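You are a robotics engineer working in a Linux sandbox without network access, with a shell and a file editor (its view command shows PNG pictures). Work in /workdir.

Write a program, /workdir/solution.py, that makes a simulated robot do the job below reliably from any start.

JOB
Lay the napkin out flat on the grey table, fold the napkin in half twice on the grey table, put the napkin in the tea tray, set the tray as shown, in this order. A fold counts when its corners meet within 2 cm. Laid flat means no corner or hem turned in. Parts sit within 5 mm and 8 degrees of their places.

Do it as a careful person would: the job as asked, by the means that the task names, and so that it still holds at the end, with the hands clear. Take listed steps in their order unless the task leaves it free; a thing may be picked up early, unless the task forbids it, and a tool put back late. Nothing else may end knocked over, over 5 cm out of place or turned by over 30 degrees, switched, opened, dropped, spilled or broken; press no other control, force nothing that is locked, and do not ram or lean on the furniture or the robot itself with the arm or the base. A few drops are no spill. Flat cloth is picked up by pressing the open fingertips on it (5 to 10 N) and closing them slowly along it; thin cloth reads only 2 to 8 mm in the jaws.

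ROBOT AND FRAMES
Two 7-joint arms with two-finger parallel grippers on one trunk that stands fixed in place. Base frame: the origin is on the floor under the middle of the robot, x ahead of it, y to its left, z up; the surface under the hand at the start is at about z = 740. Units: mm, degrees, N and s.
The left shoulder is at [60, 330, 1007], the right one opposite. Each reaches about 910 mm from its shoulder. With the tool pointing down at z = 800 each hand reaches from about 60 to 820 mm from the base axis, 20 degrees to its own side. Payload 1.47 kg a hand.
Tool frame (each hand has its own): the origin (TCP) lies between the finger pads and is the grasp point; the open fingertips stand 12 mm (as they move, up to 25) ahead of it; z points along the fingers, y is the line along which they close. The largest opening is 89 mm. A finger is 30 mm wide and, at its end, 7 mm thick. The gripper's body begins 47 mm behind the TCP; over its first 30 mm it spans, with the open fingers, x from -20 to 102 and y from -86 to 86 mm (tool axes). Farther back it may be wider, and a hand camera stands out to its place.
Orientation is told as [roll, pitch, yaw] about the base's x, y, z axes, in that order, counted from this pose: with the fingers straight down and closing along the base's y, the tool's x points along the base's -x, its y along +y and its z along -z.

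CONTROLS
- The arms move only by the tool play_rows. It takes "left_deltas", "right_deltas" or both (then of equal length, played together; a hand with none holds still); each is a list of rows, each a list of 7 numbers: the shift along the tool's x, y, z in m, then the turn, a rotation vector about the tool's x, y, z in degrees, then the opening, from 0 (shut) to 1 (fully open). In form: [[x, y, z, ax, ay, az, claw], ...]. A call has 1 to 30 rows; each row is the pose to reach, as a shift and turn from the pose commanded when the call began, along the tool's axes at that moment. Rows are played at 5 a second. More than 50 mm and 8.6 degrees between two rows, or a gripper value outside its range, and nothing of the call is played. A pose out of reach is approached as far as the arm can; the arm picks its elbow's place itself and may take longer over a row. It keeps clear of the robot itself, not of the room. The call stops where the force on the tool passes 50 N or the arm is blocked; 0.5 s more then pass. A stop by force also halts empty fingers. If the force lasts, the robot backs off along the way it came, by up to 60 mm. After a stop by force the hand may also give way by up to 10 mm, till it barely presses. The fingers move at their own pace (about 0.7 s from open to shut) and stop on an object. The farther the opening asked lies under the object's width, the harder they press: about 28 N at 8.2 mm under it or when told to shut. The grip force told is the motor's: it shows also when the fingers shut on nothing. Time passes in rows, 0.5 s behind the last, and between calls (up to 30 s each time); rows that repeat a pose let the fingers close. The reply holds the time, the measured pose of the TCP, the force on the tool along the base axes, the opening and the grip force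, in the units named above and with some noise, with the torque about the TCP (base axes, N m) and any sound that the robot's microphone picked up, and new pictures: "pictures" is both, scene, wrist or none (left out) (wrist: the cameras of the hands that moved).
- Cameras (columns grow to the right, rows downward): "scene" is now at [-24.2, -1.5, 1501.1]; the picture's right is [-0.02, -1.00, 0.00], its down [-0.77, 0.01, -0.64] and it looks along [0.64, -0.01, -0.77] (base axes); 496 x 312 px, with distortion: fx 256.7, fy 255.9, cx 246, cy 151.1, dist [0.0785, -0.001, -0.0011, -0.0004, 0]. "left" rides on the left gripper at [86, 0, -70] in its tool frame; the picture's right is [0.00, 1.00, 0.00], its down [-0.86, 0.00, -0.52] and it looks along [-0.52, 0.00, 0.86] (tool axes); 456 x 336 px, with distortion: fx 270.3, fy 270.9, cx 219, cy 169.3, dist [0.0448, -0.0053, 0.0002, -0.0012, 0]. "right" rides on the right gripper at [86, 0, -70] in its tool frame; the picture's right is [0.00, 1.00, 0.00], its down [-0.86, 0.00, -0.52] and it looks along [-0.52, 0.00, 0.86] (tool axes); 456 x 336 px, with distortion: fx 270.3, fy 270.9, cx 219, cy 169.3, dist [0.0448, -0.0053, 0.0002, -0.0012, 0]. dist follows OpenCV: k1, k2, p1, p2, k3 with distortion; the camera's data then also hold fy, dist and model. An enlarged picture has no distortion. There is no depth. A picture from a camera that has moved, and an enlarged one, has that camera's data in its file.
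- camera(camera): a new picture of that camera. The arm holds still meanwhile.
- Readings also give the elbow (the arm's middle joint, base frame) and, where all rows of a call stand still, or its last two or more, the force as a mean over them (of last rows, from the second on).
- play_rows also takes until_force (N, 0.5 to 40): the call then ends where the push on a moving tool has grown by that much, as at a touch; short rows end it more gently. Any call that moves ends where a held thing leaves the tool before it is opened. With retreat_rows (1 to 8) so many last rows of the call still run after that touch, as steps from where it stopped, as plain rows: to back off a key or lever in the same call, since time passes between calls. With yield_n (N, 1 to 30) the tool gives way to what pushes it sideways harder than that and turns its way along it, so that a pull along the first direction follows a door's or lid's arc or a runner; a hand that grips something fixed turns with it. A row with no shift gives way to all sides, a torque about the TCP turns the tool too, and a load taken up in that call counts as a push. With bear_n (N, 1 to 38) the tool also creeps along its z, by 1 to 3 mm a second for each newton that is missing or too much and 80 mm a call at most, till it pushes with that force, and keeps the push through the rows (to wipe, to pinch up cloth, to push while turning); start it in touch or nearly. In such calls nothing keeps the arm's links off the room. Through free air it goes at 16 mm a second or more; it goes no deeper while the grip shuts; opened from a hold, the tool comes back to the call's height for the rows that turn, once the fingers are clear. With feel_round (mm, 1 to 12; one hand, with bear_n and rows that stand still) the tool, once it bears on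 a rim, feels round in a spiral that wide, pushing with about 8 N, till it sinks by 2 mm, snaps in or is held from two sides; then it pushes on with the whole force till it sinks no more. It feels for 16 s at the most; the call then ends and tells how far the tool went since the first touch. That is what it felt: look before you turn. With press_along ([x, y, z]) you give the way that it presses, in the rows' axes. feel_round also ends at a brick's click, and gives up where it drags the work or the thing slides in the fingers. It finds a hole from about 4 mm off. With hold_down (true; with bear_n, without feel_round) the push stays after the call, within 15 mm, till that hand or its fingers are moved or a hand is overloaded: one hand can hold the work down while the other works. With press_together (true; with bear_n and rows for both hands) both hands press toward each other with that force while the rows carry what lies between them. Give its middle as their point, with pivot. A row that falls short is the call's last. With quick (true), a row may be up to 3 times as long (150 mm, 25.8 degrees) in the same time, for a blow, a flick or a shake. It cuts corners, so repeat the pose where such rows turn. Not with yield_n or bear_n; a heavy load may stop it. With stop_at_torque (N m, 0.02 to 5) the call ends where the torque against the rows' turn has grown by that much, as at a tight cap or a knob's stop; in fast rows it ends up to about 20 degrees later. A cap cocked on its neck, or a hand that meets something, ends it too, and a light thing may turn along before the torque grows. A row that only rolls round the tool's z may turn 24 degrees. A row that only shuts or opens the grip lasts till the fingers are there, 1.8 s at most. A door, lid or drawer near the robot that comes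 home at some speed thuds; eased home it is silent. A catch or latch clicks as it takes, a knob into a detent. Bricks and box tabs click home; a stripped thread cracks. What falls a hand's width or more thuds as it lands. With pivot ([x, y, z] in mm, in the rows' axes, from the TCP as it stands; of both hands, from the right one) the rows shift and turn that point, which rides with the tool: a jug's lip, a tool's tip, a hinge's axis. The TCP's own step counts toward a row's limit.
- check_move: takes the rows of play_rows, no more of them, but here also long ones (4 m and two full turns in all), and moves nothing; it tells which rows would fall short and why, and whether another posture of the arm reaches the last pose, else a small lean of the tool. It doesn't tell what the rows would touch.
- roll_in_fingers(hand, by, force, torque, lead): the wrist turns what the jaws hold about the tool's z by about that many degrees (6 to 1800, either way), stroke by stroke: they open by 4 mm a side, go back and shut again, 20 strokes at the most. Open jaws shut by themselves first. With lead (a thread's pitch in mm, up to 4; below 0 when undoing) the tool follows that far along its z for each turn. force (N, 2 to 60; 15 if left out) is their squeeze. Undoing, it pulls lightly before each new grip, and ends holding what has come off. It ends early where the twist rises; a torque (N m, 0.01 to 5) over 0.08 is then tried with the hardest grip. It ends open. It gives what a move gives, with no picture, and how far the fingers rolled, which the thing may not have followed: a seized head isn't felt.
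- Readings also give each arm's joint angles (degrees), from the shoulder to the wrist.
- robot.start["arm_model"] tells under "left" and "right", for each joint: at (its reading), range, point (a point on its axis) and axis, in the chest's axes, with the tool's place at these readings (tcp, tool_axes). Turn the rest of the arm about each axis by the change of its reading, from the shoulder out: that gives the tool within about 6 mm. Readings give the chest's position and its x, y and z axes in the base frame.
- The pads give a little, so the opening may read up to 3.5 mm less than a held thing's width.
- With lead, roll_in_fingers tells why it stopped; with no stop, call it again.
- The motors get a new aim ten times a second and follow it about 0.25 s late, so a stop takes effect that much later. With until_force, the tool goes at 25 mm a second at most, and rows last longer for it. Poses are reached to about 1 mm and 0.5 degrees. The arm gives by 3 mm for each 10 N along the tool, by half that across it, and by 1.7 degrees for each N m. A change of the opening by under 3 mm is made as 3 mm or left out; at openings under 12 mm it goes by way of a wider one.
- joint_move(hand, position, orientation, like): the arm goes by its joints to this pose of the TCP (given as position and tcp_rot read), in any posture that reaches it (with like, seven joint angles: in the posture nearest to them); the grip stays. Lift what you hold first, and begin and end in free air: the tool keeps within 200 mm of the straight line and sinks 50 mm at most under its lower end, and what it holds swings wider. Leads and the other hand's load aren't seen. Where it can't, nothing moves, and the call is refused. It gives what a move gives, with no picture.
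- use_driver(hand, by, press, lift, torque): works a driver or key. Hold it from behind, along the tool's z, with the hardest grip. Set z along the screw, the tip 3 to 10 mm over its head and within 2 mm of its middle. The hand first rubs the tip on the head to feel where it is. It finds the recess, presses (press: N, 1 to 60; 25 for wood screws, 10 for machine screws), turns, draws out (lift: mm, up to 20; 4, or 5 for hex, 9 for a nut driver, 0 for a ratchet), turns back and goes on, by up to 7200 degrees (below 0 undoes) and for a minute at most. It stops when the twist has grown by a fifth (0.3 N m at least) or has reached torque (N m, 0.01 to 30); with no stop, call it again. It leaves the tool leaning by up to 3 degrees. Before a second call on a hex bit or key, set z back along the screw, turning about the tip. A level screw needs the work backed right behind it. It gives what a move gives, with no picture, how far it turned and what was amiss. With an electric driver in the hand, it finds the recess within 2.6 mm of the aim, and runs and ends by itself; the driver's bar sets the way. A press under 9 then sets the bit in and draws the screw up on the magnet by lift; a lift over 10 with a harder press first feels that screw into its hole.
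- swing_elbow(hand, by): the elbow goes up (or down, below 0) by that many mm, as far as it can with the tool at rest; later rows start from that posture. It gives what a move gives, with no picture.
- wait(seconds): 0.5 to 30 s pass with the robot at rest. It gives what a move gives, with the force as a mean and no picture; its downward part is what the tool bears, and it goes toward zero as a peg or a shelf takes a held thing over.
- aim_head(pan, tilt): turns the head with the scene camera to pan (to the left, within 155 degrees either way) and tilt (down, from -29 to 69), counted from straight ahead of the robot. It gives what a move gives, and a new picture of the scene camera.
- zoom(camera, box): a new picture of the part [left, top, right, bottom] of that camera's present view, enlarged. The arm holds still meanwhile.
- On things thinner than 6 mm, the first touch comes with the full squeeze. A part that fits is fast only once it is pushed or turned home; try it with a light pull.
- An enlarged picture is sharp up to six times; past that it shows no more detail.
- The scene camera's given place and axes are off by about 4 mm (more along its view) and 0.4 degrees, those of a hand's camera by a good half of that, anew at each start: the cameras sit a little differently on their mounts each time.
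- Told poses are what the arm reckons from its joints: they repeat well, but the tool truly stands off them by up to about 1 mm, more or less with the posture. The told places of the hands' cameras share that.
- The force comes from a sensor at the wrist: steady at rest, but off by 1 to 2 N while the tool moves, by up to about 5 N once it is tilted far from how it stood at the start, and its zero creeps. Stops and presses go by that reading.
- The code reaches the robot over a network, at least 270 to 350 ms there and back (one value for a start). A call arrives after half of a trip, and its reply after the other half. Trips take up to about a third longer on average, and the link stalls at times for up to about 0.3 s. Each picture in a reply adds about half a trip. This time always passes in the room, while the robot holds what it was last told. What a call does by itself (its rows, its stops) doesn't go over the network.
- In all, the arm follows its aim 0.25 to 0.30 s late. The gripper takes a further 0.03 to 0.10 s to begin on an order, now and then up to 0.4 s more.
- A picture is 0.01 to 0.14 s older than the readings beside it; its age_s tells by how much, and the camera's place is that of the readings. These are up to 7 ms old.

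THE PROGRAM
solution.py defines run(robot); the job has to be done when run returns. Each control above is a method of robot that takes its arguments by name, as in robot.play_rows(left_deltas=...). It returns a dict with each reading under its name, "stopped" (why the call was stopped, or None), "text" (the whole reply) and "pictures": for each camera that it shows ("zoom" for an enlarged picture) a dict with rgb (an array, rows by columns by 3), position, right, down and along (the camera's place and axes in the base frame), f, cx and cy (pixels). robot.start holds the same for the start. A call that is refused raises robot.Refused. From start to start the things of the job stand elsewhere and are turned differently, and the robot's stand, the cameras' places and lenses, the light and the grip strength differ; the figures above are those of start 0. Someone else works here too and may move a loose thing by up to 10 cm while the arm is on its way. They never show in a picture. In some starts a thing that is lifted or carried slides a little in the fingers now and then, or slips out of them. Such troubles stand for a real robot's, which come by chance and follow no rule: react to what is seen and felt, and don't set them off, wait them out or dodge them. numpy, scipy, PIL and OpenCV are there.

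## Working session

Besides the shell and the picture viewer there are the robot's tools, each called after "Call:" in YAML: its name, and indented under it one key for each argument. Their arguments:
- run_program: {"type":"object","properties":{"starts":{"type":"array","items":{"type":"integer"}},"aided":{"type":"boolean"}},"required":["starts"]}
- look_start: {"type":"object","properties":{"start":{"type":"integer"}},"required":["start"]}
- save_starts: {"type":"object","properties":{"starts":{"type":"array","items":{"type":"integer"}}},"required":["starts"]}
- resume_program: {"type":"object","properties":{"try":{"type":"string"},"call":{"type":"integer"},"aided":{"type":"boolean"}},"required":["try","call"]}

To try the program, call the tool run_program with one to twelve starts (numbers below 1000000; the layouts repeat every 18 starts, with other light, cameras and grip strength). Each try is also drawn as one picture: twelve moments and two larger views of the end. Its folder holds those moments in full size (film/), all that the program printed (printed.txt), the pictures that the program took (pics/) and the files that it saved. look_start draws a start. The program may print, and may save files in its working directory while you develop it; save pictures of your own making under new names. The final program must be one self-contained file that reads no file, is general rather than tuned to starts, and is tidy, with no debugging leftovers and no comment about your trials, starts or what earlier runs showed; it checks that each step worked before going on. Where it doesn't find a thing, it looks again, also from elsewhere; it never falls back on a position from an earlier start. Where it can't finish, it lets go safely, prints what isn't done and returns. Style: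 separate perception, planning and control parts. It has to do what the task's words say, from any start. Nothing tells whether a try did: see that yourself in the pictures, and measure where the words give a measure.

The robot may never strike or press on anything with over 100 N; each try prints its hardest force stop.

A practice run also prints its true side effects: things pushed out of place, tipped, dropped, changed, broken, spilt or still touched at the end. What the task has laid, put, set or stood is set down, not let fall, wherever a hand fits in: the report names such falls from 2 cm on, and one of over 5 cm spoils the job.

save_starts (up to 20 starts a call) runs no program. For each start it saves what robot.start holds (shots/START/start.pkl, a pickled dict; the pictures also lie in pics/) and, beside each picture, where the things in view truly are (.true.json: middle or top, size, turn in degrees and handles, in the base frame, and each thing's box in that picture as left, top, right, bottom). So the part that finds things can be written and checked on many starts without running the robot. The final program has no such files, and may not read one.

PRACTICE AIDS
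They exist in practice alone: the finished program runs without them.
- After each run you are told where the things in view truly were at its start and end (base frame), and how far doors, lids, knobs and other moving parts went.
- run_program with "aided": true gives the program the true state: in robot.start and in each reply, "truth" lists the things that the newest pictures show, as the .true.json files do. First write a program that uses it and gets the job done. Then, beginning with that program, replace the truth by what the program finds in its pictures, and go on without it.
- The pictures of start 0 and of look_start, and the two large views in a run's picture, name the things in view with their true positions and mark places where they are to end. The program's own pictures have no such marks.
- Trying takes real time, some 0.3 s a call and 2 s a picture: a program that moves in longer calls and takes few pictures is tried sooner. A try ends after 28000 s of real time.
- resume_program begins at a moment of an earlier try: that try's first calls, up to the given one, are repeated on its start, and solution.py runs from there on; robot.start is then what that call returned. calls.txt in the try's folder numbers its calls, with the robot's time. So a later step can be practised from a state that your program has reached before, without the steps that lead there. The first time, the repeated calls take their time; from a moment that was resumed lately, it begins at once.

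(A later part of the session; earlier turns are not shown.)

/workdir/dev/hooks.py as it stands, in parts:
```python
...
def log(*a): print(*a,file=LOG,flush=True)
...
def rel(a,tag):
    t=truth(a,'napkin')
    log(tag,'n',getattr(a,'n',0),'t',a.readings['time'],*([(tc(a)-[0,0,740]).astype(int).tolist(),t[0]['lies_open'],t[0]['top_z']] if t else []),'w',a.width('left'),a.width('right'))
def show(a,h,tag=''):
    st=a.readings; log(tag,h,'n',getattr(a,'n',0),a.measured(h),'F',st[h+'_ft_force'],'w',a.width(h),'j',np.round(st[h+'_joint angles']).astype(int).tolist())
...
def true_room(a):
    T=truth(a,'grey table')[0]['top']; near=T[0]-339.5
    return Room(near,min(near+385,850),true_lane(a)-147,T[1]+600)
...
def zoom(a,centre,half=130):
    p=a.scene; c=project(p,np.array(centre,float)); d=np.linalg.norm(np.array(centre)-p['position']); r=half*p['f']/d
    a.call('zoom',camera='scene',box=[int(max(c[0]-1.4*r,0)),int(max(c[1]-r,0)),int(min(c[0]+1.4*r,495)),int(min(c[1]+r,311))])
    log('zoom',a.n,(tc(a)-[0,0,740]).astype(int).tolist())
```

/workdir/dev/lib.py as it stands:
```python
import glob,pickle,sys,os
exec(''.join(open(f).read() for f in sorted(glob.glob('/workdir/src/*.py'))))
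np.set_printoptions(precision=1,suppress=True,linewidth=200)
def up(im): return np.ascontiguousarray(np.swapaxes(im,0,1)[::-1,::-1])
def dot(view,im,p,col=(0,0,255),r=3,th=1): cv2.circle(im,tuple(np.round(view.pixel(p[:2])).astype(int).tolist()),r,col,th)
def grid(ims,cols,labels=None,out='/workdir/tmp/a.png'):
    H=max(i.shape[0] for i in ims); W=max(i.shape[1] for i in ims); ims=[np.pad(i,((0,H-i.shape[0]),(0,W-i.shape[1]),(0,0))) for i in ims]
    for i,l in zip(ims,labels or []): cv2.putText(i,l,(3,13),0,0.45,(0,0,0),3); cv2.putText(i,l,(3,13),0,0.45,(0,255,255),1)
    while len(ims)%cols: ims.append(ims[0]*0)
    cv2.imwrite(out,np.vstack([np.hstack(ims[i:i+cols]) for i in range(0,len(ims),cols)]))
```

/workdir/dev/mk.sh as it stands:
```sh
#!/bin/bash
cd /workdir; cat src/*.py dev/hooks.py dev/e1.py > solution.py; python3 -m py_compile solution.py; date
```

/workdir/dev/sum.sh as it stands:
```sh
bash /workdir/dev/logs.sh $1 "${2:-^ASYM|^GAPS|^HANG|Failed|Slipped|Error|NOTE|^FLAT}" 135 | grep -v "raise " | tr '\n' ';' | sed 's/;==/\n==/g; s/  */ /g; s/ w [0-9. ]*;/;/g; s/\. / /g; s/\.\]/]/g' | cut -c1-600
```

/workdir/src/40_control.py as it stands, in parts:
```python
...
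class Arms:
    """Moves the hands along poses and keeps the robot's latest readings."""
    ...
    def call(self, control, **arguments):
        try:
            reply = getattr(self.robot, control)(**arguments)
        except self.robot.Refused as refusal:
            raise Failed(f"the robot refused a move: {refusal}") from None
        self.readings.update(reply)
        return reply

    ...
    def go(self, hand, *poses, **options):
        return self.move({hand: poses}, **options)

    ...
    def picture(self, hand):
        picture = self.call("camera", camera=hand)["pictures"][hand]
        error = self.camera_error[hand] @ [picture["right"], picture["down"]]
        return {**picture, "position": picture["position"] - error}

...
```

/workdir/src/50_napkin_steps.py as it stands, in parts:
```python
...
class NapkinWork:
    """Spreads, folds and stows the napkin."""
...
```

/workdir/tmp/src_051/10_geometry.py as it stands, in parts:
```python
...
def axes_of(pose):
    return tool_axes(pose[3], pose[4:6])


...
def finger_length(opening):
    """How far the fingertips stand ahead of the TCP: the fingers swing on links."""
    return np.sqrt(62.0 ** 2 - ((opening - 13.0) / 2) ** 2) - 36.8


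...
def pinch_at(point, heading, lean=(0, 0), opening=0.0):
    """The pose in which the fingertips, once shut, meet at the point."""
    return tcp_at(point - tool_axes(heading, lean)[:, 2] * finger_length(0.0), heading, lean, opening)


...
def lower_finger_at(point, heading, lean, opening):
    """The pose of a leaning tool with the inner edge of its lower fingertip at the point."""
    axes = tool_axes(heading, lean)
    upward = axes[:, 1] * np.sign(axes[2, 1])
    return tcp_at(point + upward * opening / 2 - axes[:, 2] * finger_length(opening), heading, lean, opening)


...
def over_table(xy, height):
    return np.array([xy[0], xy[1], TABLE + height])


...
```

```bash
cd /workdir && ls runs/059_start202/pics | head -60; cat runs/059_start202/printed.txt; cat runs/060*/log.txt | cut -c1-200 | head -40; cat dev/zooms.py dev/mont.py
```

```text
000_left.json
000_left.png
000_right.json
000_right.png
000_scene.json
000_scene.png
004_left.json
004_left.png
006_left.json
006_left.png
015_left.json
015_left.png
023_left.json
023_left.png
031_left.json
031_left.png
040_left.json
040_left.png
048_left.json
048_left.png
051_left.json
051_left.png
058_left.json
058_left.png
061_left.json
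061_left.png
068_left.json
068_left.png
071_left.json
071_left.png
078_left.json
078_left.png
087_left.json
087_left.png
094_left.json
094_left.png
102_left.json
102_left.png
109_left.json
109_left.png
116_left.json
116_left.png
125_left.json
125_left.png
127_left.json
127_left.png
129_left.json
129_left.png
131_left.json
131_left.png
138_left.json
138_left.png
139_right.json
139_right.png
147_left.json
147_left.png
154_left.json
154_left.png
161_left.json
161_left.png
Trying again: the napkin has come undone in the tray.
Trying again: the hands would meet.
Not done: the napkin is not folded and stowed, and the tray is not set, because what was held has slipped out.
 left n 1 [440.8 431.6 984.   -0.2  -0.1   0.    0. ] F [0.1, -0.8, 0.2] w 9.2 j [-142, 23, 133, 129, -18, 68, 0]
zoom 3 [[517, 119, 44], [532, 104, 50], [512, 126, 53], [514, 144, 53]]
w 8.1 88.4
zoom 6 [[522, 119, 44], [538, 104, 51], [515, 126, 53], [515, 144, 53]]
w 8.1 76.4
zoom 8 [[514, 122, 43], [527, 103, 50], [511, 131, 54], [511, 149, 53]]
w 8.1 2.3
zoom 10 [[514, 114, 42], [526, 93, 51], [510, 125, 54], [509, 148, 54]]
w 8.1 2.3
zoom 12 [[512, 115, 42], [526, 94, 51], [507, 126, 54], [506, 148, 54]]
w 8.1 2.3
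zoom 14 [[510, -7, 99], [536, -8, 119], [505, 8, 99], [507, 23, 84]]
w 8.1 2.3
zoom 16 [[510, -8, 99], [536, -8, 119], [503, 8, 100], [507, 22, 84]]
w 30.0 2.3
hand_over n 16 t 399.5 [[510, -8, 99], [536, -8, 119], [503, 8, 100], [507, 22, 84]] 0.07 992.0 w 30.0 2.3
zoom 18 [[696, -360, 114], [690, -327, 134], [681, -369, 115], [666, -366, 100]]
w 30.0 2.3
zoom 21 [[701, -526, 88], [694, -492, 108], [686, -536, 89], [671, -533, 74]]
w 30.0 2.3
zoom 23 [[694, -393, 6], [687, -350, 6], [682, -395, 7], [664, -411, 6]]
w 30.0 2.3
zoom 25 [[697, -392, 6], [687, -348, 7], [684, -394, 7], [666, -411, 7]]
w 30.0 21.6
lay_in n 25 t 416.7 [[697, -392, 6], [687, -348, 7], [684, -394, 7], [666, -411, 7]] 0.27 772.0 w 30.0 21.6
GAPS3 66.4 [[0, 0, 0], [-10, 44, 1], [-13, -2, 1], [-31, -19, 1]]
[-3.7 36. ]
exec(open('/workdir/dev/lib.py').read())
# zooms.py DIR cols width [pattern] [last n]
fs=sorted(glob.glob(f'/workdir/runs/{sys.argv[1]}*/pics/*{sys.argv[4] if len(sys.argv)>4 else "zoom"}*.png'))
if len(sys.argv)>5: fs=eval('fs'+sys.argv[5])
W=int(sys.argv[3]); grid([cv2.resize(cv2.imread(f),(W,int(W*0.72)),interpolation=cv2.INTER_AREA) for f in fs],int(sys.argv[2]),[f.split('start')[-1].replace('/pics/',':')[:-4] for f in fs])
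import sys,cv2,numpy as np,os
# usage: mont.py out cols scale files...
out,cols,sc=sys.argv[1],int(sys.argv[2]),float(sys.argv[3]); fs=sys.argv[4:]
ims=[]
for f in fs:
    im=cv2.imread(f)
    im=cv2.resize(im,None,fx=sc,fy=sc,interpolation=cv2.INTER_CUBIC if sc>1 else cv2.INTER_AREA)
    p=f.split('/'); lab=(p[1].split('_')[-1].replace('start','s')+' ' if len(p)>2 else '')+p[-1][:-4]
    cv2.putText(im,lab,(3,13),0,0.45,(0,0,0),3); cv2.putText(im,lab,(3,13),0,0.45,(0,255,255),1)
    ims.append(im)
h=max(i.shape[0] for i in ims); w=max(i.shape[1] for i in ims)
rows=(len(ims)+cols-1)//cols
G=np.zeros((rows*h,cols*w,3),np.uint8)
for k,i in enumerate(ims): G[k//cols*h:k//cols*h+i.shape[0],k%cols*w:k%cols*w+i.shape[1]]=i
cv2.imwrite(out,G)
```

```bash
cd /workdir && ls runs/059_start202/pics/*.png | tr '\n' ' ' | sed 's#runs/059_start202/pics/##g'; echo; grep camera runs/059_start202/calls.txt | awk '{printf $1" "}'; echo; head -5 runs/059_start202/calls.txt; ls runs | tail -15
```

```text
000_left.png 000_right.png 000_scene.png 004_left.png 006_left.png 015_left.png 023_left.png 031_left.png 040_left.png 048_left.png 051_left.png 058_left.png 061_left.png 068_left.png 071_left.png 078_left.png 087_left.png 094_left.png 102_left.png 109_left.png 116_left.png 125_left.png 127_left.png 129_left.png 131_left.png 138_left.png 139_right.png 147_left.png 154_left.png 161_left.png 171_left.png 174_right.png 178_left.png 184_left.png 202_right.png 209_right.png 219_left.png 221_left.png 223_left.png 225_left.png 233_left.png 239_left.png 246_left.png 255_left.png 257_left.png 269_left.png 271_left.png 
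3 5 11 17 23 30 36 38 44 46 52 54 60 67 73 79 85 91 98 100 102 104 109 110 117 123 129 138 141 144 150 165 171 180 182 184 186 193 199 205 214 216 227 229 
1 3.3 s joint_move
2 7.5 s joint_move
3 7.8 s camera
4 10.6 s joint_move
5 10.8 s camera
057_start197
058_start195
059_start199
059_start200
059_start201
059_start202
059_start204
059_start206
059_start208
059_start210
059_start212
059_start213
059_start214
059_start215
060_start202
```

```bash
cd /workdir && python3 dev/mont.py tmp/a.png 2 1.6 runs/059_start202/pics/{171_left,178_left,184_left,202_right}.png
```

```text
(no output)
```

View /workdir/tmp/a.png

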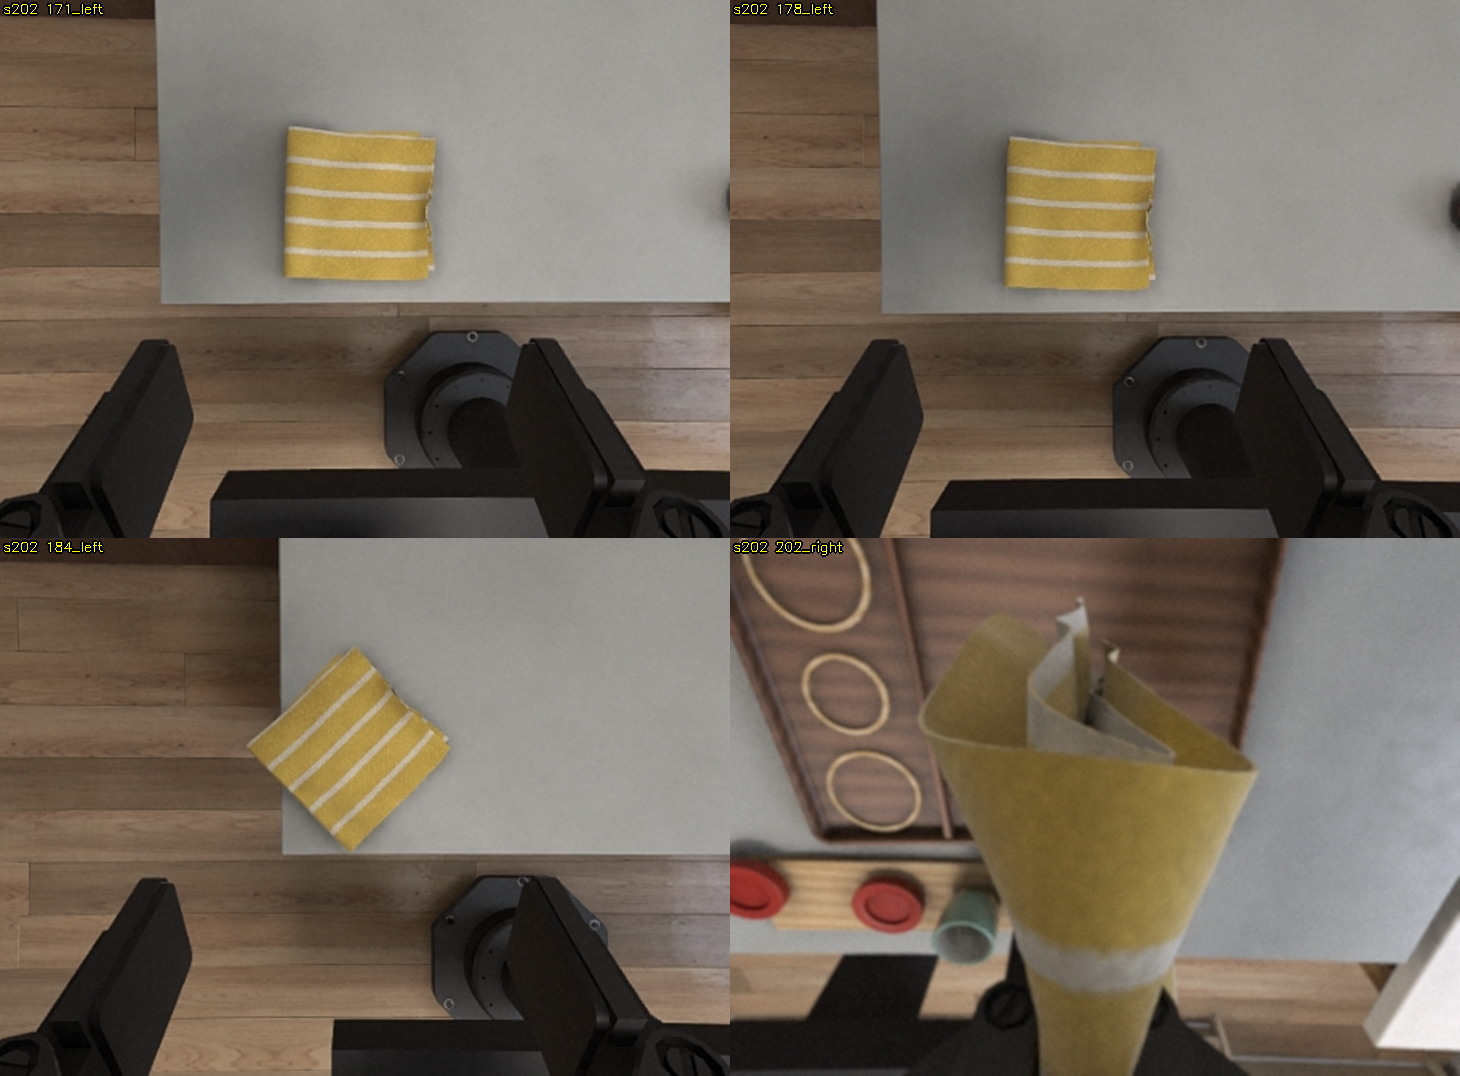

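```bash
cd /workdir && cat > dev/e1.py <<'E'
def scene(a): a.scene=a.call('camera',camera='scene')['pictures']['scene']
@guarded
def run(robot):
    a=Arms(robot); w=NapkinWork(a); scene(a); w.room=true_room(a); show(a,'left'); rel(a,'start')
    p=a.pose('left')
    # the pose of the hand is 'above' + 60
    tip=p[:3]+axes_of(p)[:,2]*finger_length(0)
    place=tip[:2]-[0,30]; log('place',place,'room',w.room)
    def pose(out, height, opening):
        return lower_finger_at(over_table(place + [0, out], height), 0, (0, -65), opening)
    above = pinch_at(over_table(place + [0, 30], 130), 0, (0, -50), 64)
    def snap():
        a.picture('left'); zoom(a,over_table(place,0),70); show(a,'left')
    a.go('left',above,pose(48,-30,64)); snap()
    a.go('left',pose(0,-30,64)); snap()
    a.go('left',pose(0,0,64),pose(0,0,64),step=12); snap()
    a.go("left", *[pose(0, 0, opening) for opening in (48, 32, 20)], step=12); snap()
    a.go("left", *[pose(0, 0, opening) for opening in (8, 0, 0, 0, 0)], step=12); snap()
E
bash dev/mk.sh
```

```text
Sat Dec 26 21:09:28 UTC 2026
```

Call:
resume_program:
  try: "059_start202"
  call: 151
  aided: true

```text
start 202: the program ran to its end; ended at 350 s after 16 calls; force stops 0; side effects: tt cloth is still touched; picture: runs/061_start202/film.png
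truly, at the start (base frame, mm): napkin middle [588.0, 355.0, 759.0], its own corners [[508.0, 356.0, 741.0], [582.0, 435.0, 751.0], [721.0, 398.0, 741.0], [540.0, 274.0, 742.0]], 32% lying open; grey table top [700.0, -85.0, 740.0], turned 90.0 degrees; tea tray top [625.0, -358.0, 745.0], turned -88.0 degrees; tea tray middle [624.0, -308.0, 749.0], turned -88.0 degrees; red saucer middle [458.0, -86.0, 756.0], turned -73.0 degrees; green tea beaker middle [442.0, -268.0, 774.0], turned -90.0 degrees; red saucer middle [442.0, -196.0, 756.0], turned -90.0 degrees; green tea beaker middle [442.0, -336.0, 774.0], turned -90.0 degrees; copper tea caddy middle [442.0, -404.0, 779.0], turned -90.0 degrees; cup board middle [442.0, -260.0, 744.0], turned -90.0 degrees
truly, at the end (base frame, mm): napkin middle [465.0, 448.0, 744.0], its own corners [[474.0, 348.0, 743.0], [464.0, 350.0, 747.0], [458.0, 355.0, 741.0], [459.0, 354.0, 742.0]], 26% lying open; grey table top [700.0, -85.0, 740.0], turned 90.0 degrees; tea tray top [625.0, -358.0, 745.0], turned -88.0 degrees; tea tray middle [624.0, -308.0, 749.0], turned -88.0 degrees; red saucer middle [458.0, -86.0, 756.0], turned -73.0 degrees; green tea beaker middle [442.0, -268.0, 774.0], turned -90.0 degrees; red saucer middle [442.0, -196.0, 756.0], turned -90.0 degrees; green tea beaker middle [442.0, -336.0, 774.0], turned -90.0 degrees; copper tea caddy middle [442.0, -404.0, 779.0], turned -90.0 degrees; cup board middle [442.0, -260.0, 744.0], turned -90.0 degrees
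```

```bash
cd /workdir && cat runs/061*/log.txt | cut -c1-200; python3 dev/mont.py tmp/a.png 4 0.85 $(ls runs/061*/pics/*.png | grep -v -e 000_ -e scene)
```

```text
 left n 1 [469.6 571.1 945.8   0.   -0.1 -49.9  88.8] F [-0.1, -0.4, 0.2] w 88.8 j [-89, 45, 60, 88, 4, 94, -30]
start n 1 t 337.5 [[478, 343, 4], [468, 343, 8], [461, 351, 1], [462, 349, 2]] 0.27 757.0 w 88.8 88.4
place [469.6 522.1] room Room(near=360.5, far=745.5, right=-28.0, left=515.0)
zoom 4 [[478, 343, 4], [468, 343, 8], [461, 351, 1], [462, 349, 2]]
 left n 4 [470.5 574.3 747.5  -0.1  -0.1 -65.3  64. ] F [-0.1, -0.4, 0.2] w 63.6 j [-80, 74, 47, 76, 0, 92, -39]
zoom 7 [[478, 343, 4], [468, 343, 8], [461, 351, 1], [462, 349, 2]]
 left n 7 [468.9 526.  746.9   0.3   0.3 -64.7  64. ] F [0.0, -0.3, -0.1] w 63.6 j [-83, 69, 48, 90, 1, 82, -39]
zoom 10 [[478, 343, 4], [468, 343, 8], [461, 351, 1], [462, 349, 2]]
 left n 10 [470.3 526.4 777.   -0.2  -0.2 -65.1  64. ] F [0.0, -0.5, 0.0] w 63.6 j [-84, 67, 51, 91, 2, 84, -37]
zoom 13 [[478, 343, 4], [468, 343, 8], [461, 351, 1], [462, 349, 2]]
 left n 13 [469.  540.4 760.2  -0.2  -0.1 -65.   20. ] F [0.2, -0.6, 0.4] w 19.6 j [-83, 69, 50, 87, 1, 86, -38]
zoom 16 [[474, 348, 3], [464, 350, 8], [458, 355, 1], [459, 354, 2]]
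 left n 16 [471.  543.7 754.2  -0.5  -0.2 -65.7   0. ] F [-0.8, -1.9, 7.9] w 3.2 j [-82, 71, 49, 84, 0, 87, -38]
```

View /workdir/tmp/a.png

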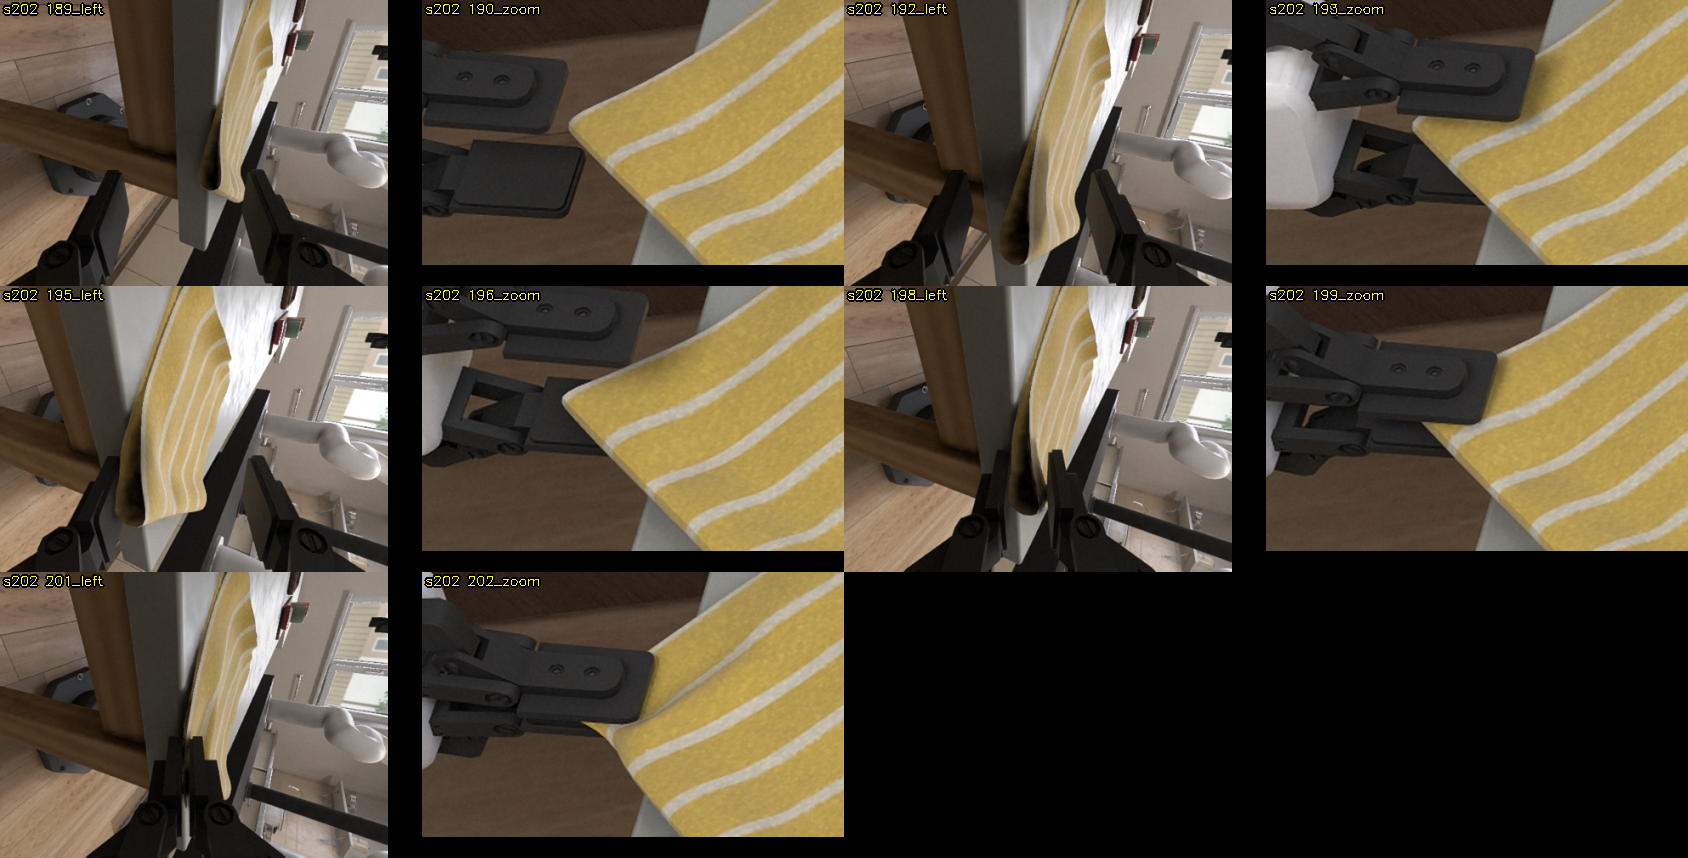

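```bash
cd /workdir && cat > dev/e1.py <<'E'
def scene(a): a.scene=a.call('camera',camera='scene')['pictures']['scene']
@guarded
def run(robot):
    a=Arms(robot); w=NapkinWork(a); show(a,'left'); scene(a); w.room=true_room(a); show(a,'left'); rel(a,'start')
    place=np.array([469.6,522.1])
    def snap():
        a.picture('left'); zoom(a,a.pose('left')[:3]+[0,-30,-20],70); show(a,'left')
    snap()
    for p in (pinch_at(over_table(place, 25), 0, (0, -60)),
                             pinch_at(over_table(place - [20, 40], 110), 0, (0, -30)),
                             pinch_at(over_table([min(place[0] - 30, 470), place[1] - 90], 220), 0)):
        a.go('left',p,step=30); snap()
E
bash dev/mk.sh
```

```text
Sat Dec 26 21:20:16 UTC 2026
```

Call:
resume_program:
  try: "059_start202"
  call: 153
  aided: true

```text
start 202: the program ran to its end; ended at 350 s after 12 calls; force stops 0; side effects: tt cloth is still touched; picture: runs/062_start202/film.png
truly, at the start (base frame, mm): napkin middle [588.0, 355.0, 759.0], its own corners [[508.0, 356.0, 741.0], [582.0, 435.0, 751.0], [721.0, 398.0, 741.0], [540.0, 274.0, 742.0]], 32% lying open; grey table top [700.0, -85.0, 740.0], turned 90.0 degrees; tea tray top [625.0, -358.0, 745.0], turned -88.0 degrees; tea tray middle [624.0, -308.0, 749.0], turned -88.0 degrees; red saucer middle [458.0, -86.0, 756.0], turned -73.0 degrees; green tea beaker middle [442.0, -268.0, 774.0], turned -90.0 degrees; red saucer middle [442.0, -196.0, 756.0], turned -90.0 degrees; green tea beaker middle [442.0, -336.0, 774.0], turned -90.0 degrees; copper tea caddy middle [442.0, -404.0, 779.0], turned -90.0 degrees; cup board middle [442.0, -260.0, 744.0], turned -90.0 degrees
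truly, at the end (base frame, mm): napkin middle [433.0, 432.0, 886.0], its own corners [[433.0, 432.0, 785.0], [430.0, 419.0, 788.0], [429.0, 440.0, 794.0], [431.0, 438.0, 792.0]], 9% lying open; grey table top [700.0, -85.0, 740.0], turned 90.0 degrees; tea tray top [625.0, -358.0, 745.0], turned -88.0 degrees; tea tray middle [624.0, -308.0, 749.0], turned -88.0 degrees; red saucer middle [458.0, -86.0, 756.0], turned -73.0 degrees; green tea beaker middle [442.0, -268.0, 774.0], turned -90.0 degrees; red saucer middle [442.0, -196.0, 756.0], turned -90.0 degrees; green tea beaker middle [442.0, -336.0, 774.0], turned -90.0 degrees; copper tea caddy middle [442.0, -404.0, 779.0], turned -90.0 degrees; cup board middle [442.0, -260.0, 744.0], turned -90.0 degrees
```

```bash
cd /workdir && cat runs/062*/log.txt | cut -c1-200; python3 dev/mont.py tmp/a.png 4 0.85 $(ls runs/062*/pics/*.png | grep -v -e 000_ -e scene)
```

```text
 left n 0 [471.1 525.9 747.5   0.    0.4 -65.2  64. ] F [0.6, -0.5, -0.5] w 64.0 j [-83, 70, 49, 89, 1, 82, -38]
 left n 1 [471.1 525.9 747.5   0.    0.4 -65.2  64. ] F [0.6, -0.5, -0.5] w 64.0 j [-83, 70, 49, 89, 1, 82, -38]
start n 1 t 341.3 [[478, 343, 4], [468, 343, 8], [461, 351, 1], [462, 349, 2]] 0.27 757.0 w 64.0 88.4
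zoom 3 [[478, 343, 4], [468, 343, 8], [461, 351, 1], [462, 349, 2]]
 left n 3 [471.1 525.9 747.5   0.    0.4 -65.2  64. ] F [0.6, -0.5, -0.5] w 64.0 j [-83, 70, 49, 89, 1, 82, -38]
zoom 6 [[477, 355, 4], [467, 355, 8], [460, 362, 1], [461, 361, 2]]
 left n 6 [470.1 543.2 777.8  -0.3  -0.3 -59.8   0. ] F [0.0, -0.3, -0.3] w 10.4 j [-84, 64, 50, 91, 0, 83, -37]
zoom 9 [[467, 390, 1], [458, 387, 5], [449, 395, 1], [449, 394, 2]]
 left n 9 [449.3 493.8 871.2   0.2   0.2 -30.4   0. ] F [0.1, -0.4, -0.3] w 10.8 j [-98, 26, 68, 122, 2, 63, -30]
zoom 12 [[433, 426, 45], [429, 414, 49], [430, 435, 54], [431, 433, 52]]
 left n 12 [440.  432.6 984.9   0.2  -0.1   0.1   0. ] F [-0.2, -0.5, 0.2] w 10.8 j [-142, 23, 133, 129, -18, 68, 0]
```

View /workdir/tmp/a.png

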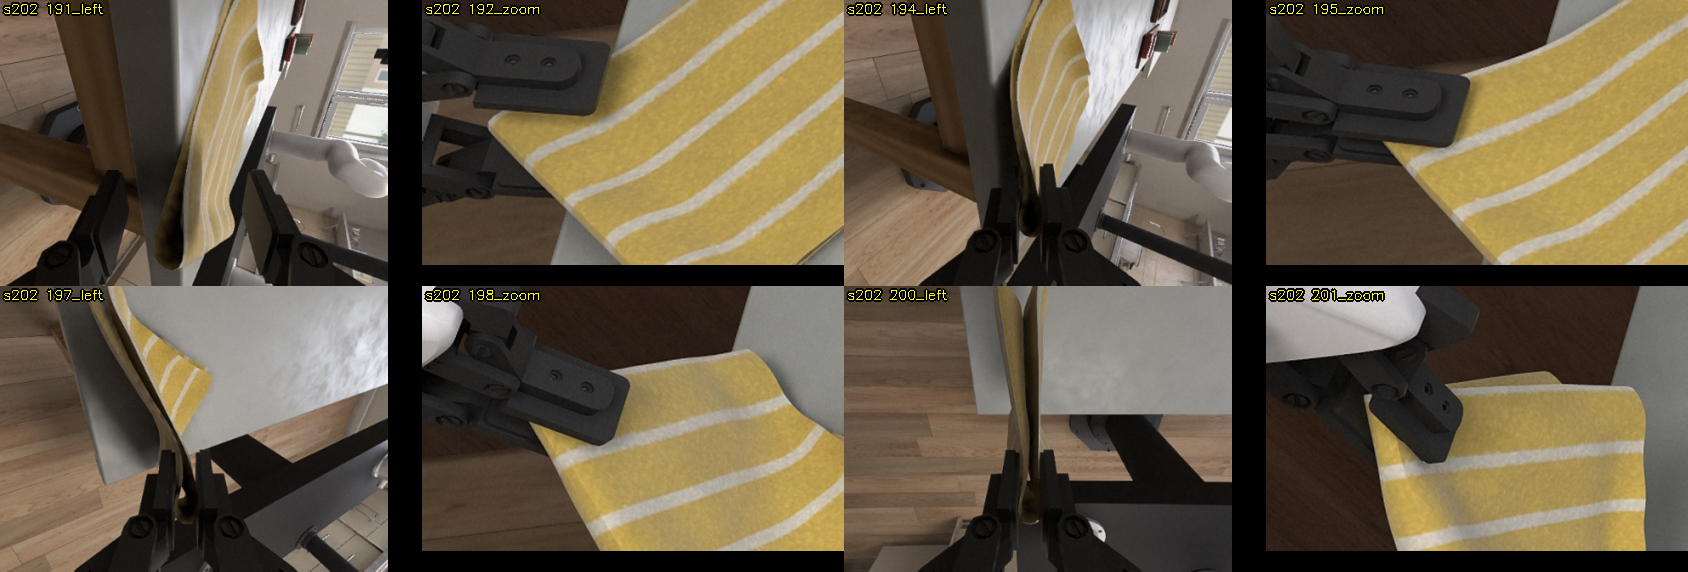

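```bash
cd /workdir && python3 dev/mont.py tmp/a.png 3 1.1 $(ls runs/060*/pics/*.png | grep -v -e 000_ -e scene | head -9)
```

```text
(no output)
```

View /workdir/tmp/a.png

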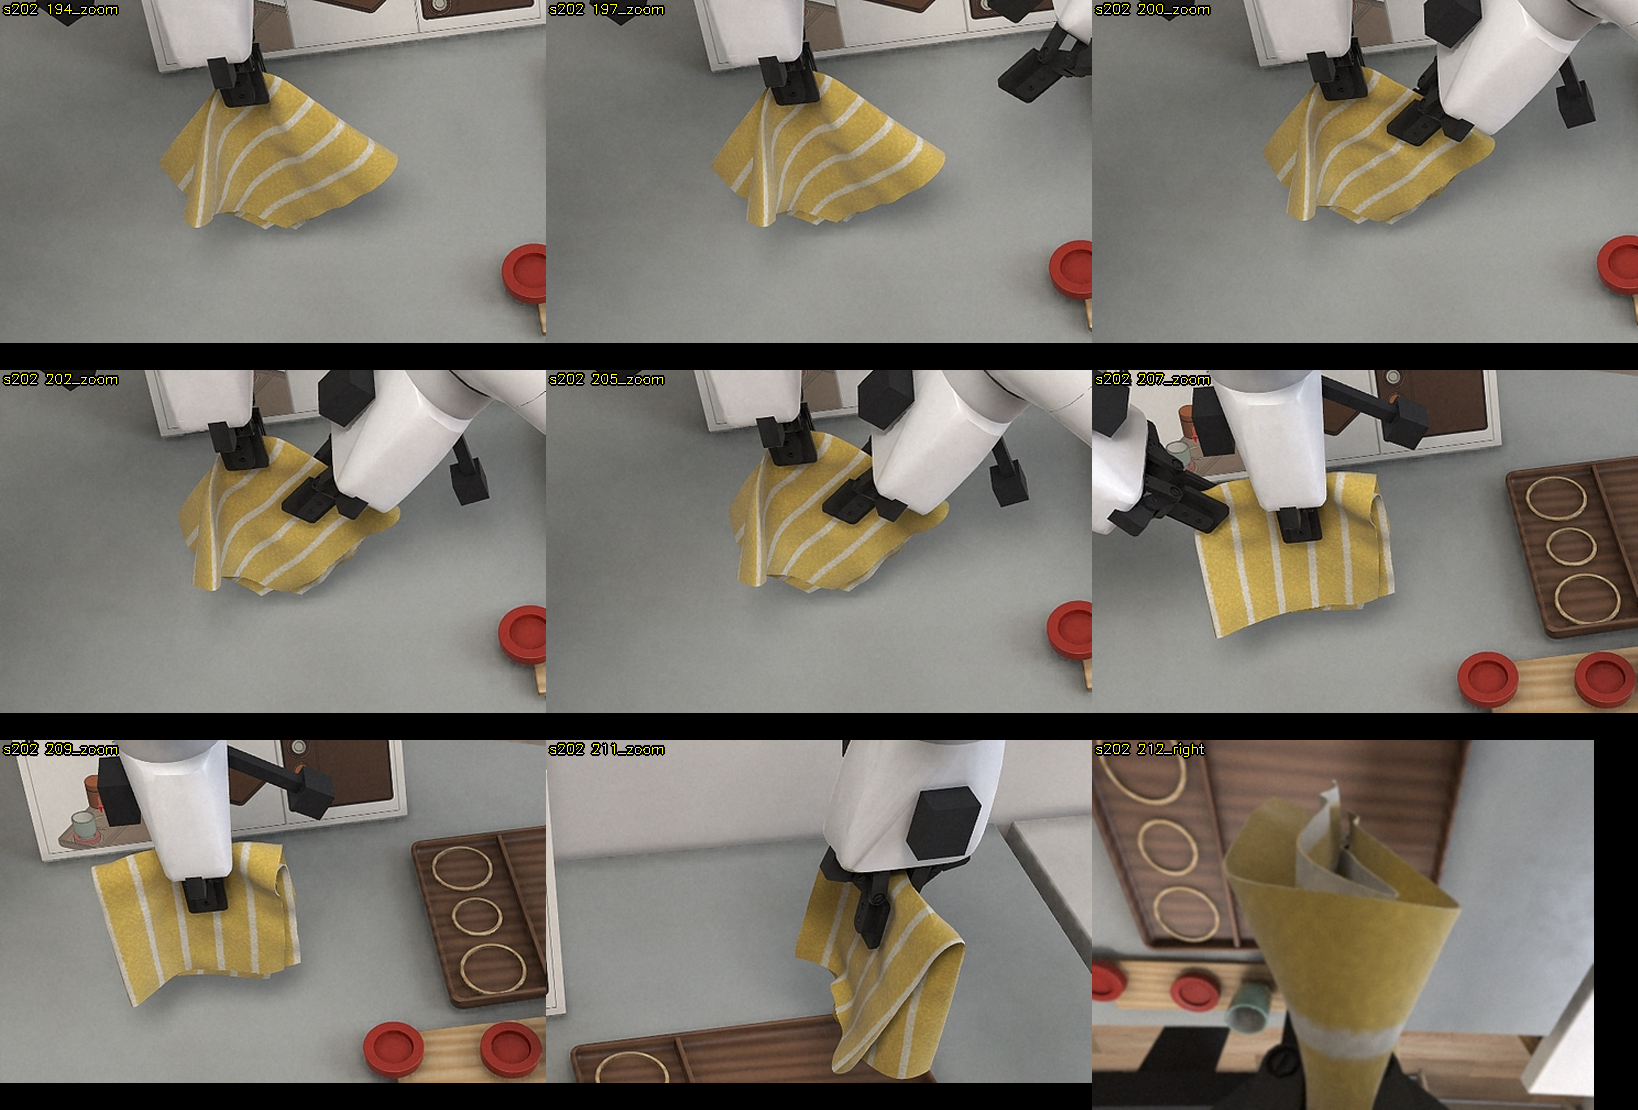

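```bash
cd /workdir && for d in runs/05[2-8]*; do [ -f $d/log.txt ] && echo "$(basename $d): $(grep -E '^(scoop|lift_pack|hand_over) ' $d/log.txt | awk '{printf "%s %s/%s; ", $1, $(NF-1), $NF}') $(grep -E '^GAPS[23]' $d/log.txt | awk '{printf "%s %s ", $1,$2}')"; done | cut -c1-230
```

```text
052_start177:  
053_start172:  
054_start165: hand_over 30.1/1.9;  
055_start165: hand_over 30.1/3.2;  GAPS3 36.9 
056_start165: hand_over 30.1/3.2;  GAPS3 5.9 
057_start180: scoop 2.4/88.8; scoop 3.6/88.8; lift_pack 2.8/88.8; hand_over 30.0/3.2;  GAPS2 8.1 GAPS3 7.3 
057_start181: scoop 2.0/88.8; scoop 4.8/88.8; lift_pack 4.3/88.8;  GAPS2 6.2 
057_start183: scoop 2.5/88.5; scoop 3.9/88.5; lift_pack 2.8/88.5; hand_over 29.7/2.8;  GAPS2 9.9 GAPS3 9.0 
057_start185: scoop 2.4/88.8; scoop 4.1/88.8; lift_pack 2.9/88.8; hand_over 30.0/4.8;  GAPS2 9.3 GAPS3 13.7 
057_start187: scoop 2.9/88.9; scoop 3.6/88.9; lift_pack 2.9/88.9; hand_over 29.6/2.9;  GAPS2 10.2 GAPS3 12.5 
057_start188: scoop 1.9/89.0; scoop 3.2/89.0; lift_pack 2.9/89.0; hand_over 29.4/2.9;  GAPS2 17.5 GAPS3 11.0 
057_start189: scoop 2.0/88.8; scoop 3.6/88.8; lift_pack 2.8/88.8; hand_over 29.6/2.8;  GAPS2 7.2 GAPS3 11.2 
057_start190: scoop 1.9/88.8; scoop 3.6/88.8; lift_pack 2.9/88.8; hand_over 29.5/3.1;  GAPS2 14.5 GAPS3 11.8 
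057_start191: scoop 2.8/88.8; scoop 3.9/88.8; lift_pack 2.8/88.8; hand_over 30.0/2.5;  GAPS2 7.1 GAPS3 9.5 
057_start193: scoop 2.5/88.7; scoop 4.0/88.7; lift_pack 2.9/88.7; hand_over 29.6/2.9;  GAPS2 11.4 GAPS3 10.0 
057_start195: scoop 2.8/88.8; scoop 3.6/88.8; lift_pack 2.8/88.8; hand_over 30.0/3.2;  GAPS2 17.9 GAPS3 14.2 
057_start197: scoop 2.8/88.8; scoop 4.4/88.8; lift_pack 3.2/88.8; hand_over 30.0/2.8;  GAPS2 8.3 GAPS3 9.2 
058_start195:  
```

```bash
cd /workdir && bash dev/sum.sh 057 "^GAPS|^ASYM"; cat dev/logs.sh
```

```text
== 180;ASYM 111 true [-0 7] seen [10,9];GAPS1 [5.1 4.1] [[-1,5,0],[0,4,1]];GAPS2 8.1 [[0,0,0],[2,6,5],[-1,4,0],[0,8,1]];GAPS3 7.3 [[1,-6,1],[0,0,0],[6,-3,2],[0,-7,1]]
== 181;ASYM 71 true [-2 1] seen [2,1];GAPS1 [5.1 8.8] [[-1,5,0],[2,5,7]];GAPS2 6.2 [[-1,-2,2],[0,3,3],[0,0,0],[0,4,1]]
== 183;ASYM 71 true [-5 -1] seen [0,1];GAPS1 [8.7 3.7] [[-1,5,7],[1,2,3]];GAPS2 9.9 [[-1,3,2],[1,9,4],[0,0,0],[0,3,1]];GAPS3 9.0 [[2,-7,1],[0,0,0],[8,-4,1],[3,-7,2]]
== 185;ASYM 71 true [-2 -1] seen [1,-6];GAPS1 [14.4 2.2] [[3,1,14],[0,2,1]];GAPS2 9.3 [[0,0,0],[-1,6,7],[0,3,0],[-1,5,0]];GAPS3 13.7 [[1,-11,2],[0,0,0],[1,-7,3],[-3,-13,3]]
== 187;ASYM 84 true [-2 -0] seen [-8,-2];GAPS1 [5.9 5 ] [[-3,-5,1],[0,-5,0]];GAPS2 10.2 [[0,4,2],[3,1,5],[0,0,0],[-1,-6,0]];GAPS3 12.5 [[2,-3,1],[0,0,0],[12,3,2],[10,-2,1]]
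== 188;ASYM 110 true [2 8] seen [0,5];GAPS1 [ 3.2 14.4] [[-1,0,3],[7,6,11]];GAPS2 17.5 [[2,-3,16],[3,-3,17],[0,0,0],[7,6,11]];GAPS3 11.0 [[0,0,0],[1,11,0],[-2,5,5],[1,2,0]]
== 189;ASYM 79 true [-1 3] seen [2,-5];GAPS1 [4.6 3.6] [[-1,4,2],[2,3,0]];GAPS2 7.2 [[-2,1,2],[0,6,4],[0,0,0],[2,3,1]];GAPS3 11.2 [[2,-11,1],[0,0,0],[5,-6,2],[-1,-11,2]]
== 190;ASYM 121 true [-2 1] seen [6,0];GAPS1 [11.7 9.1] [[1,4,11],[0,9,1]];GAPS2 14.5 [[3,-6,3],[4,-1,13],[0,0,0],[0,6,1]];GAPS3 11.8 [[0,-10,1],[0,0,0],[-1,-5,9],[-3,-7,9]]
== 191;ASYM 80 true [ 0 -1] seen [-3,6];GAPS1 [6.7 4 ] [[-5,-4,2],[0,-4,0]];GAPS2 7.1 [[0,-3,2],[5,-3,4],[0,0,0],[0,-5,1]];GAPS3 9.5 [[-1,-9,3],[0,0,0],[5,-2,3],[1,-8,3]]
== 193;ASYM 90 true [ 4 -0] seen [-4,12];ASYM 123 true [3 0] seen [-4,11];GAPS1 [1.7 2.2] [[-1,-1,1],[2,-1,0]];GAPS2 11.4 [[0,1,6],[0,3,9],[0,0,0],[1,-4,0]];GAPS3 10.0 [[-2,-6,1],[0,0,0],[5,-2,7],[0,-6,7]]
== 195;ASYM 76 true [0 7] seen [-1,-4];GAPS1 [ 3 18.5] [[-2,-2,1],[11,11,10]];GAPS2 17.9 [[0,-2,15],[1,-2,16],[0,0,0],[11,10,10]];GAPS3 14.2 [[1,-3,1],[0,0,0],[0,-2,12],[-10,-1,2]]
== 197;ASYM 69 true [-1 -3] seen [-1,0];GAPS1 [6.2 3.6] [[-1,6,1],[-2,3,0]];GAPS2 8.3 [[0,0,0],[2,7,4],[1,5,0],[0,7,0]];GAPS3 9.2 [[2,-8,1],[0,0,0],[5,-2,1],[0,-9,2]];
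#!/bin/bash
# logs.sh RUN pattern [width]
cd /workdir; for d in $(ls -d runs/$1* | sort -t t -k3 -n); do echo "== ${d##*start}"; grep -E "$2" $d/log.txt | cut -c1-${3:-150} | sed 's/, /,/g'; done
```

```bash
cd /workdir && for d in runs/057* runs/05[01]*; do [ -f $d/log.txt ] && grep -B2 -E '^GAPS[12]' $d/log.txt | grep -E '^(sheet|GAPS)' | sed 's/\[\[.*//; s/^sheet \[[^]]*\]//; s/True.*//' | tr '\n' ' ' | sed "s/^/$(basename $d | cut -c1-3,10-) /; s/  */ /g"; echo; done | grep GAPS | cut -c1-170
```

```text
057180 [147.9 300. ] 0.0 3.0 1.4 GAPS1 [5.1 4.1] [152. 151.9] 0.1 6.3 7.0 GAPS2 8.1 
057181 [148. 297.6] 0.0 6.1 0.7 GAPS1 [5.1 8.8] [152.7 149.3] 0.3 5.6 5.0 GAPS2 6.2 
057183 [144.2 293.2] -0.4 2.9 2.1 GAPS1 [8.7 3.7] [148.7 143.7] 0.2 6.8 4.1 GAPS2 9.9 
057185 [147. 299.1] -0.1 3.1 2.1 GAPS1 [14.4 2.2] [152. 151.] -0.1 5.2 4.8 GAPS2 9.3 
057187 [146.2 298.9] -0.1 4.1 3.5 GAPS1 [5.9 5. ] [151. 151.] -0.6 5.6 4.7 GAPS2 10.2 
057188 [148. 295.8] -0.2 2.8 2.1 GAPS1 [ 3.2 14.4] [150. 150.] 0.0 3.7 4.1 GAPS2 17.5 
057189 [147.9 298. ] -0.2 4.1 0.7 GAPS1 [4.6 3.6] [152. 148.] 0.1 5.3 4.4 GAPS2 7.2 
057190 [145.8 291. ] 0.3 5.3 3.5 GAPS1 [11.7 9.1] [149.5 148. ] 0.9 5.2 5.6 GAPS2 14.5 
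057191 [146.2 297.2] -0.7 3.3 2.7 GAPS1 [6.7 4. ] [148.9 148. ] 0.1 4.8 4.2 GAPS2 7.1 
057193 [146.5 294. ] -0.9 2.9 2.0 GAPS1 [1.7 2.2] [149.2 146.5] -1.9 5.2 5.1 GAPS2 11.4 
057195 [146.1 291.9] -0.7 4.0 1.2 GAPS1 [ 3. 18.5] [149.3 149.2] -0.6 4.2 3.7 GAPS2 17.9 
057197 [146.4 295.1] -0.5 2.0 0.9 GAPS1 [6.2 3.6] [150.7 149. ] 0.2 5.7 5.6 GAPS2 8.3 
050149 [150. 149.3] -0.9 5.8 6.2 GAPS2 10.0 
051162 [146.8 298. ] 0.1 2.3 1.4 GAPS1 [5.4 2.2] [151.1 148.9] -0.2 5.0 4.9 GAPS2 4.5 
051163 [146. 298.] 0.0 2.1 2.1 GAPS1 [4.5 8.7] [149.9 149.8] 0.8 3.6 4.2 GAPS2 9.9 
051164 [145.1 299. ] 0.1 3.0 1.4 GAPS1 [6. 8.1] [150.4 147.9] 0.8 4.0 4.2 GAPS2 9.0 
051165 [145.4 294.3] -0.4 2.8 2.2 GAPS1 [6.4 4.6] [149.6 149.3] 0.6 4.9 4.8 GAPS2 7.1 
051166 [145.1 297.3] -0.6 3.0 1.9 GAPS1 [3.2 6.3] [149.9 148. ] 0.1 3.7 3.5 GAPS2 6.2 
051167 [145.9 290.8] -0.4 4.6 2.8 GAPS1 [16.8 2.4] [150. 147.] 0.1 6.1 5.9 GAPS2 11.6 
051170 [146.3 291.1] -0.2 5.2 1.6 GAPS1 [4.7 8.1] [150.1 150. ] -0.0 3.8 4.1 GAPS2 9.6 
051172 [148.5 298.2] -1.1 5.9 4.1 GAPS1 [22.7 8. ] [150.6 149.5] 1.9 5.2 5.5 GAPS2 26.2 
051175 [147. 293.7] -0.0 4.0 2.8 GAPS1 [2.4 3.2] [150.8 149.5] -0.4 4.8 4.9 GAPS2 7.3 
051177 [147.4 293.2] -0.5 3.6 2.0 GAPS1 [ 5.1 15.8] [151.2 150.9] -0.3 5.7 4.2 GAPS2 16.4 
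051178 [148.5 300.5] -0.6 4.3 2.0 GAPS1 [ 5.7 12.2] [152.1 151.2] -0.2 4.1 2.8 GAPS2 10.3 
051179 [144.1 293.1] -0.2 10.6 8.5 GAPS1 [2.4 2. ] [148.2 146.9] 1.3 2.6 2.5 GAPS2 8.8 
```

```bash
cd /workdir && grep -h '^ASYM' runs/04[5-9]*/log.txt runs/05*/log.txt | sed 's/ASYM [0-9]* true//; s/ w .*//; s/\.//g; s/  */ /g' | tr '\n' ';' | cut -c1-3000; echo; ls runs/059_start206/pics/*_right.png | wc -l; cat runs/059_start206/printed.txt
```

```text
 [-25 4] seen [-15, -2]; [-0 3] seen [2, 9]; [-3 0] seen [-2, 0]; [0 0] seen [-2, 15]; [-0 3] seen [1, 17]; [1 0] seen [-1, 15]; [-2 3] seen [-6, 6]; [-2 -1] seen [-2, -5]; [-3 3] seen [-5, 6]; [1 5] seen [-1, 5]; [-1 2] seen [1, 3]; [2 1] seen [-4, 9]; [1 2] seen [-2, 9]; [-2 1] seen [2, 2]; [2 7] seen [2, 5]; [16 -2] seen [8, -4]; [2 1] seen [6, -2]; [-0 1] seen [2, 9]; [-1 -2] seen [0, 1]; [ 0 -1] seen [0, 4]; [-3 -3] seen [3, 6]; [1 1] seen [-3, 7]; [1 1] seen [-2, 3]; [-2 -0] seen [0, 5]; [-6 2] seen [-1, 6]; [-0 5] seen [2, 16]; [-1 4] seen [2, 14]; [-0 6] seen [1, -5]; [1 4] seen [5, 9]; [2 0] seen [-3, 1]; [1 1] seen [4, 9]; [-0 7] seen [10, 9]; [-2 1] seen [2, 1]; [-5 -1] seen [0, 1]; [-2 -1] seen [1, -6]; [-2 -0] seen [-8, -2]; [2 8] seen [0, 5]; [-1 3] seen [2, -5]; [-2 1] seen [6, 0]; [ 0 -1] seen [-3, 6]; [ 4 -0] seen [-4, 12]; [3 0] seen [-4, 11]; [0 7] seen [-1, -4]; [-1 -3] seen [-1, 0];

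49
Trying again: the napkin could not be pinched at its middle.
Done: the napkin lies folded in the tray, and the tray is set.
```

```bash
cd /workdir && ls runs/059_start206/pics/*_right.png | head -7; cat dev/lib.py | head -40; f=$(ls runs/059_start206/pics/*_right.png | sed -n 2p); n=$(basename $f | cut -c1-3); l=runs/059_start206/pics/$(printf %03d $((10#$n-1)))_left.png; python3 dev/mont.py tmp/a.png 2 1.5 $l $f
```

```text
runs/059_start206/pics/000_right.png
runs/059_start206/pics/126_right.png
runs/059_start206/pics/172_right.png
runs/059_start206/pics/217_right.png
runs/059_start206/pics/307_right.png
runs/059_start206/pics/398_right.png
runs/059_start206/pics/461_right.png
import glob,pickle,sys,os
exec(''.join(open(f).read() for f in sorted(glob.glob('/workdir/src/*.py'))))
np.set_printoptions(precision=1,suppress=True,linewidth=200)
def up(im): return np.ascontiguousarray(np.swapaxes(im,0,1)[::-1,::-1])
def dot(view,im,p,col=(0,0,255),r=3,th=1): cv2.circle(im,tuple(np.round(view.pixel(p[:2])).astype(int).tolist()),r,col,th)
def grid(ims,cols,labels=None,out='/workdir/tmp/a.png'):
    H=max(i.shape[0] for i in ims); W=max(i.shape[1] for i in ims); ims=[np.pad(i,((0,H-i.shape[0]),(0,W-i.shape[1]),(0,0))) for i in ims]
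    for i,l in zip(ims,labels or []): cv2.putText(i,l,(3,13),0,0.45,(0,0,0),3); cv2.putText(i,l,(3,13),0,0.45,(0,255,255),1)
    while len(ims)%cols: ims.append(ims[0]*0)
    cv2.imwrite(out,np.vstack([np.hstack(ims[i:i+cols]) for i in range(0,len(ims),cols)]))
```

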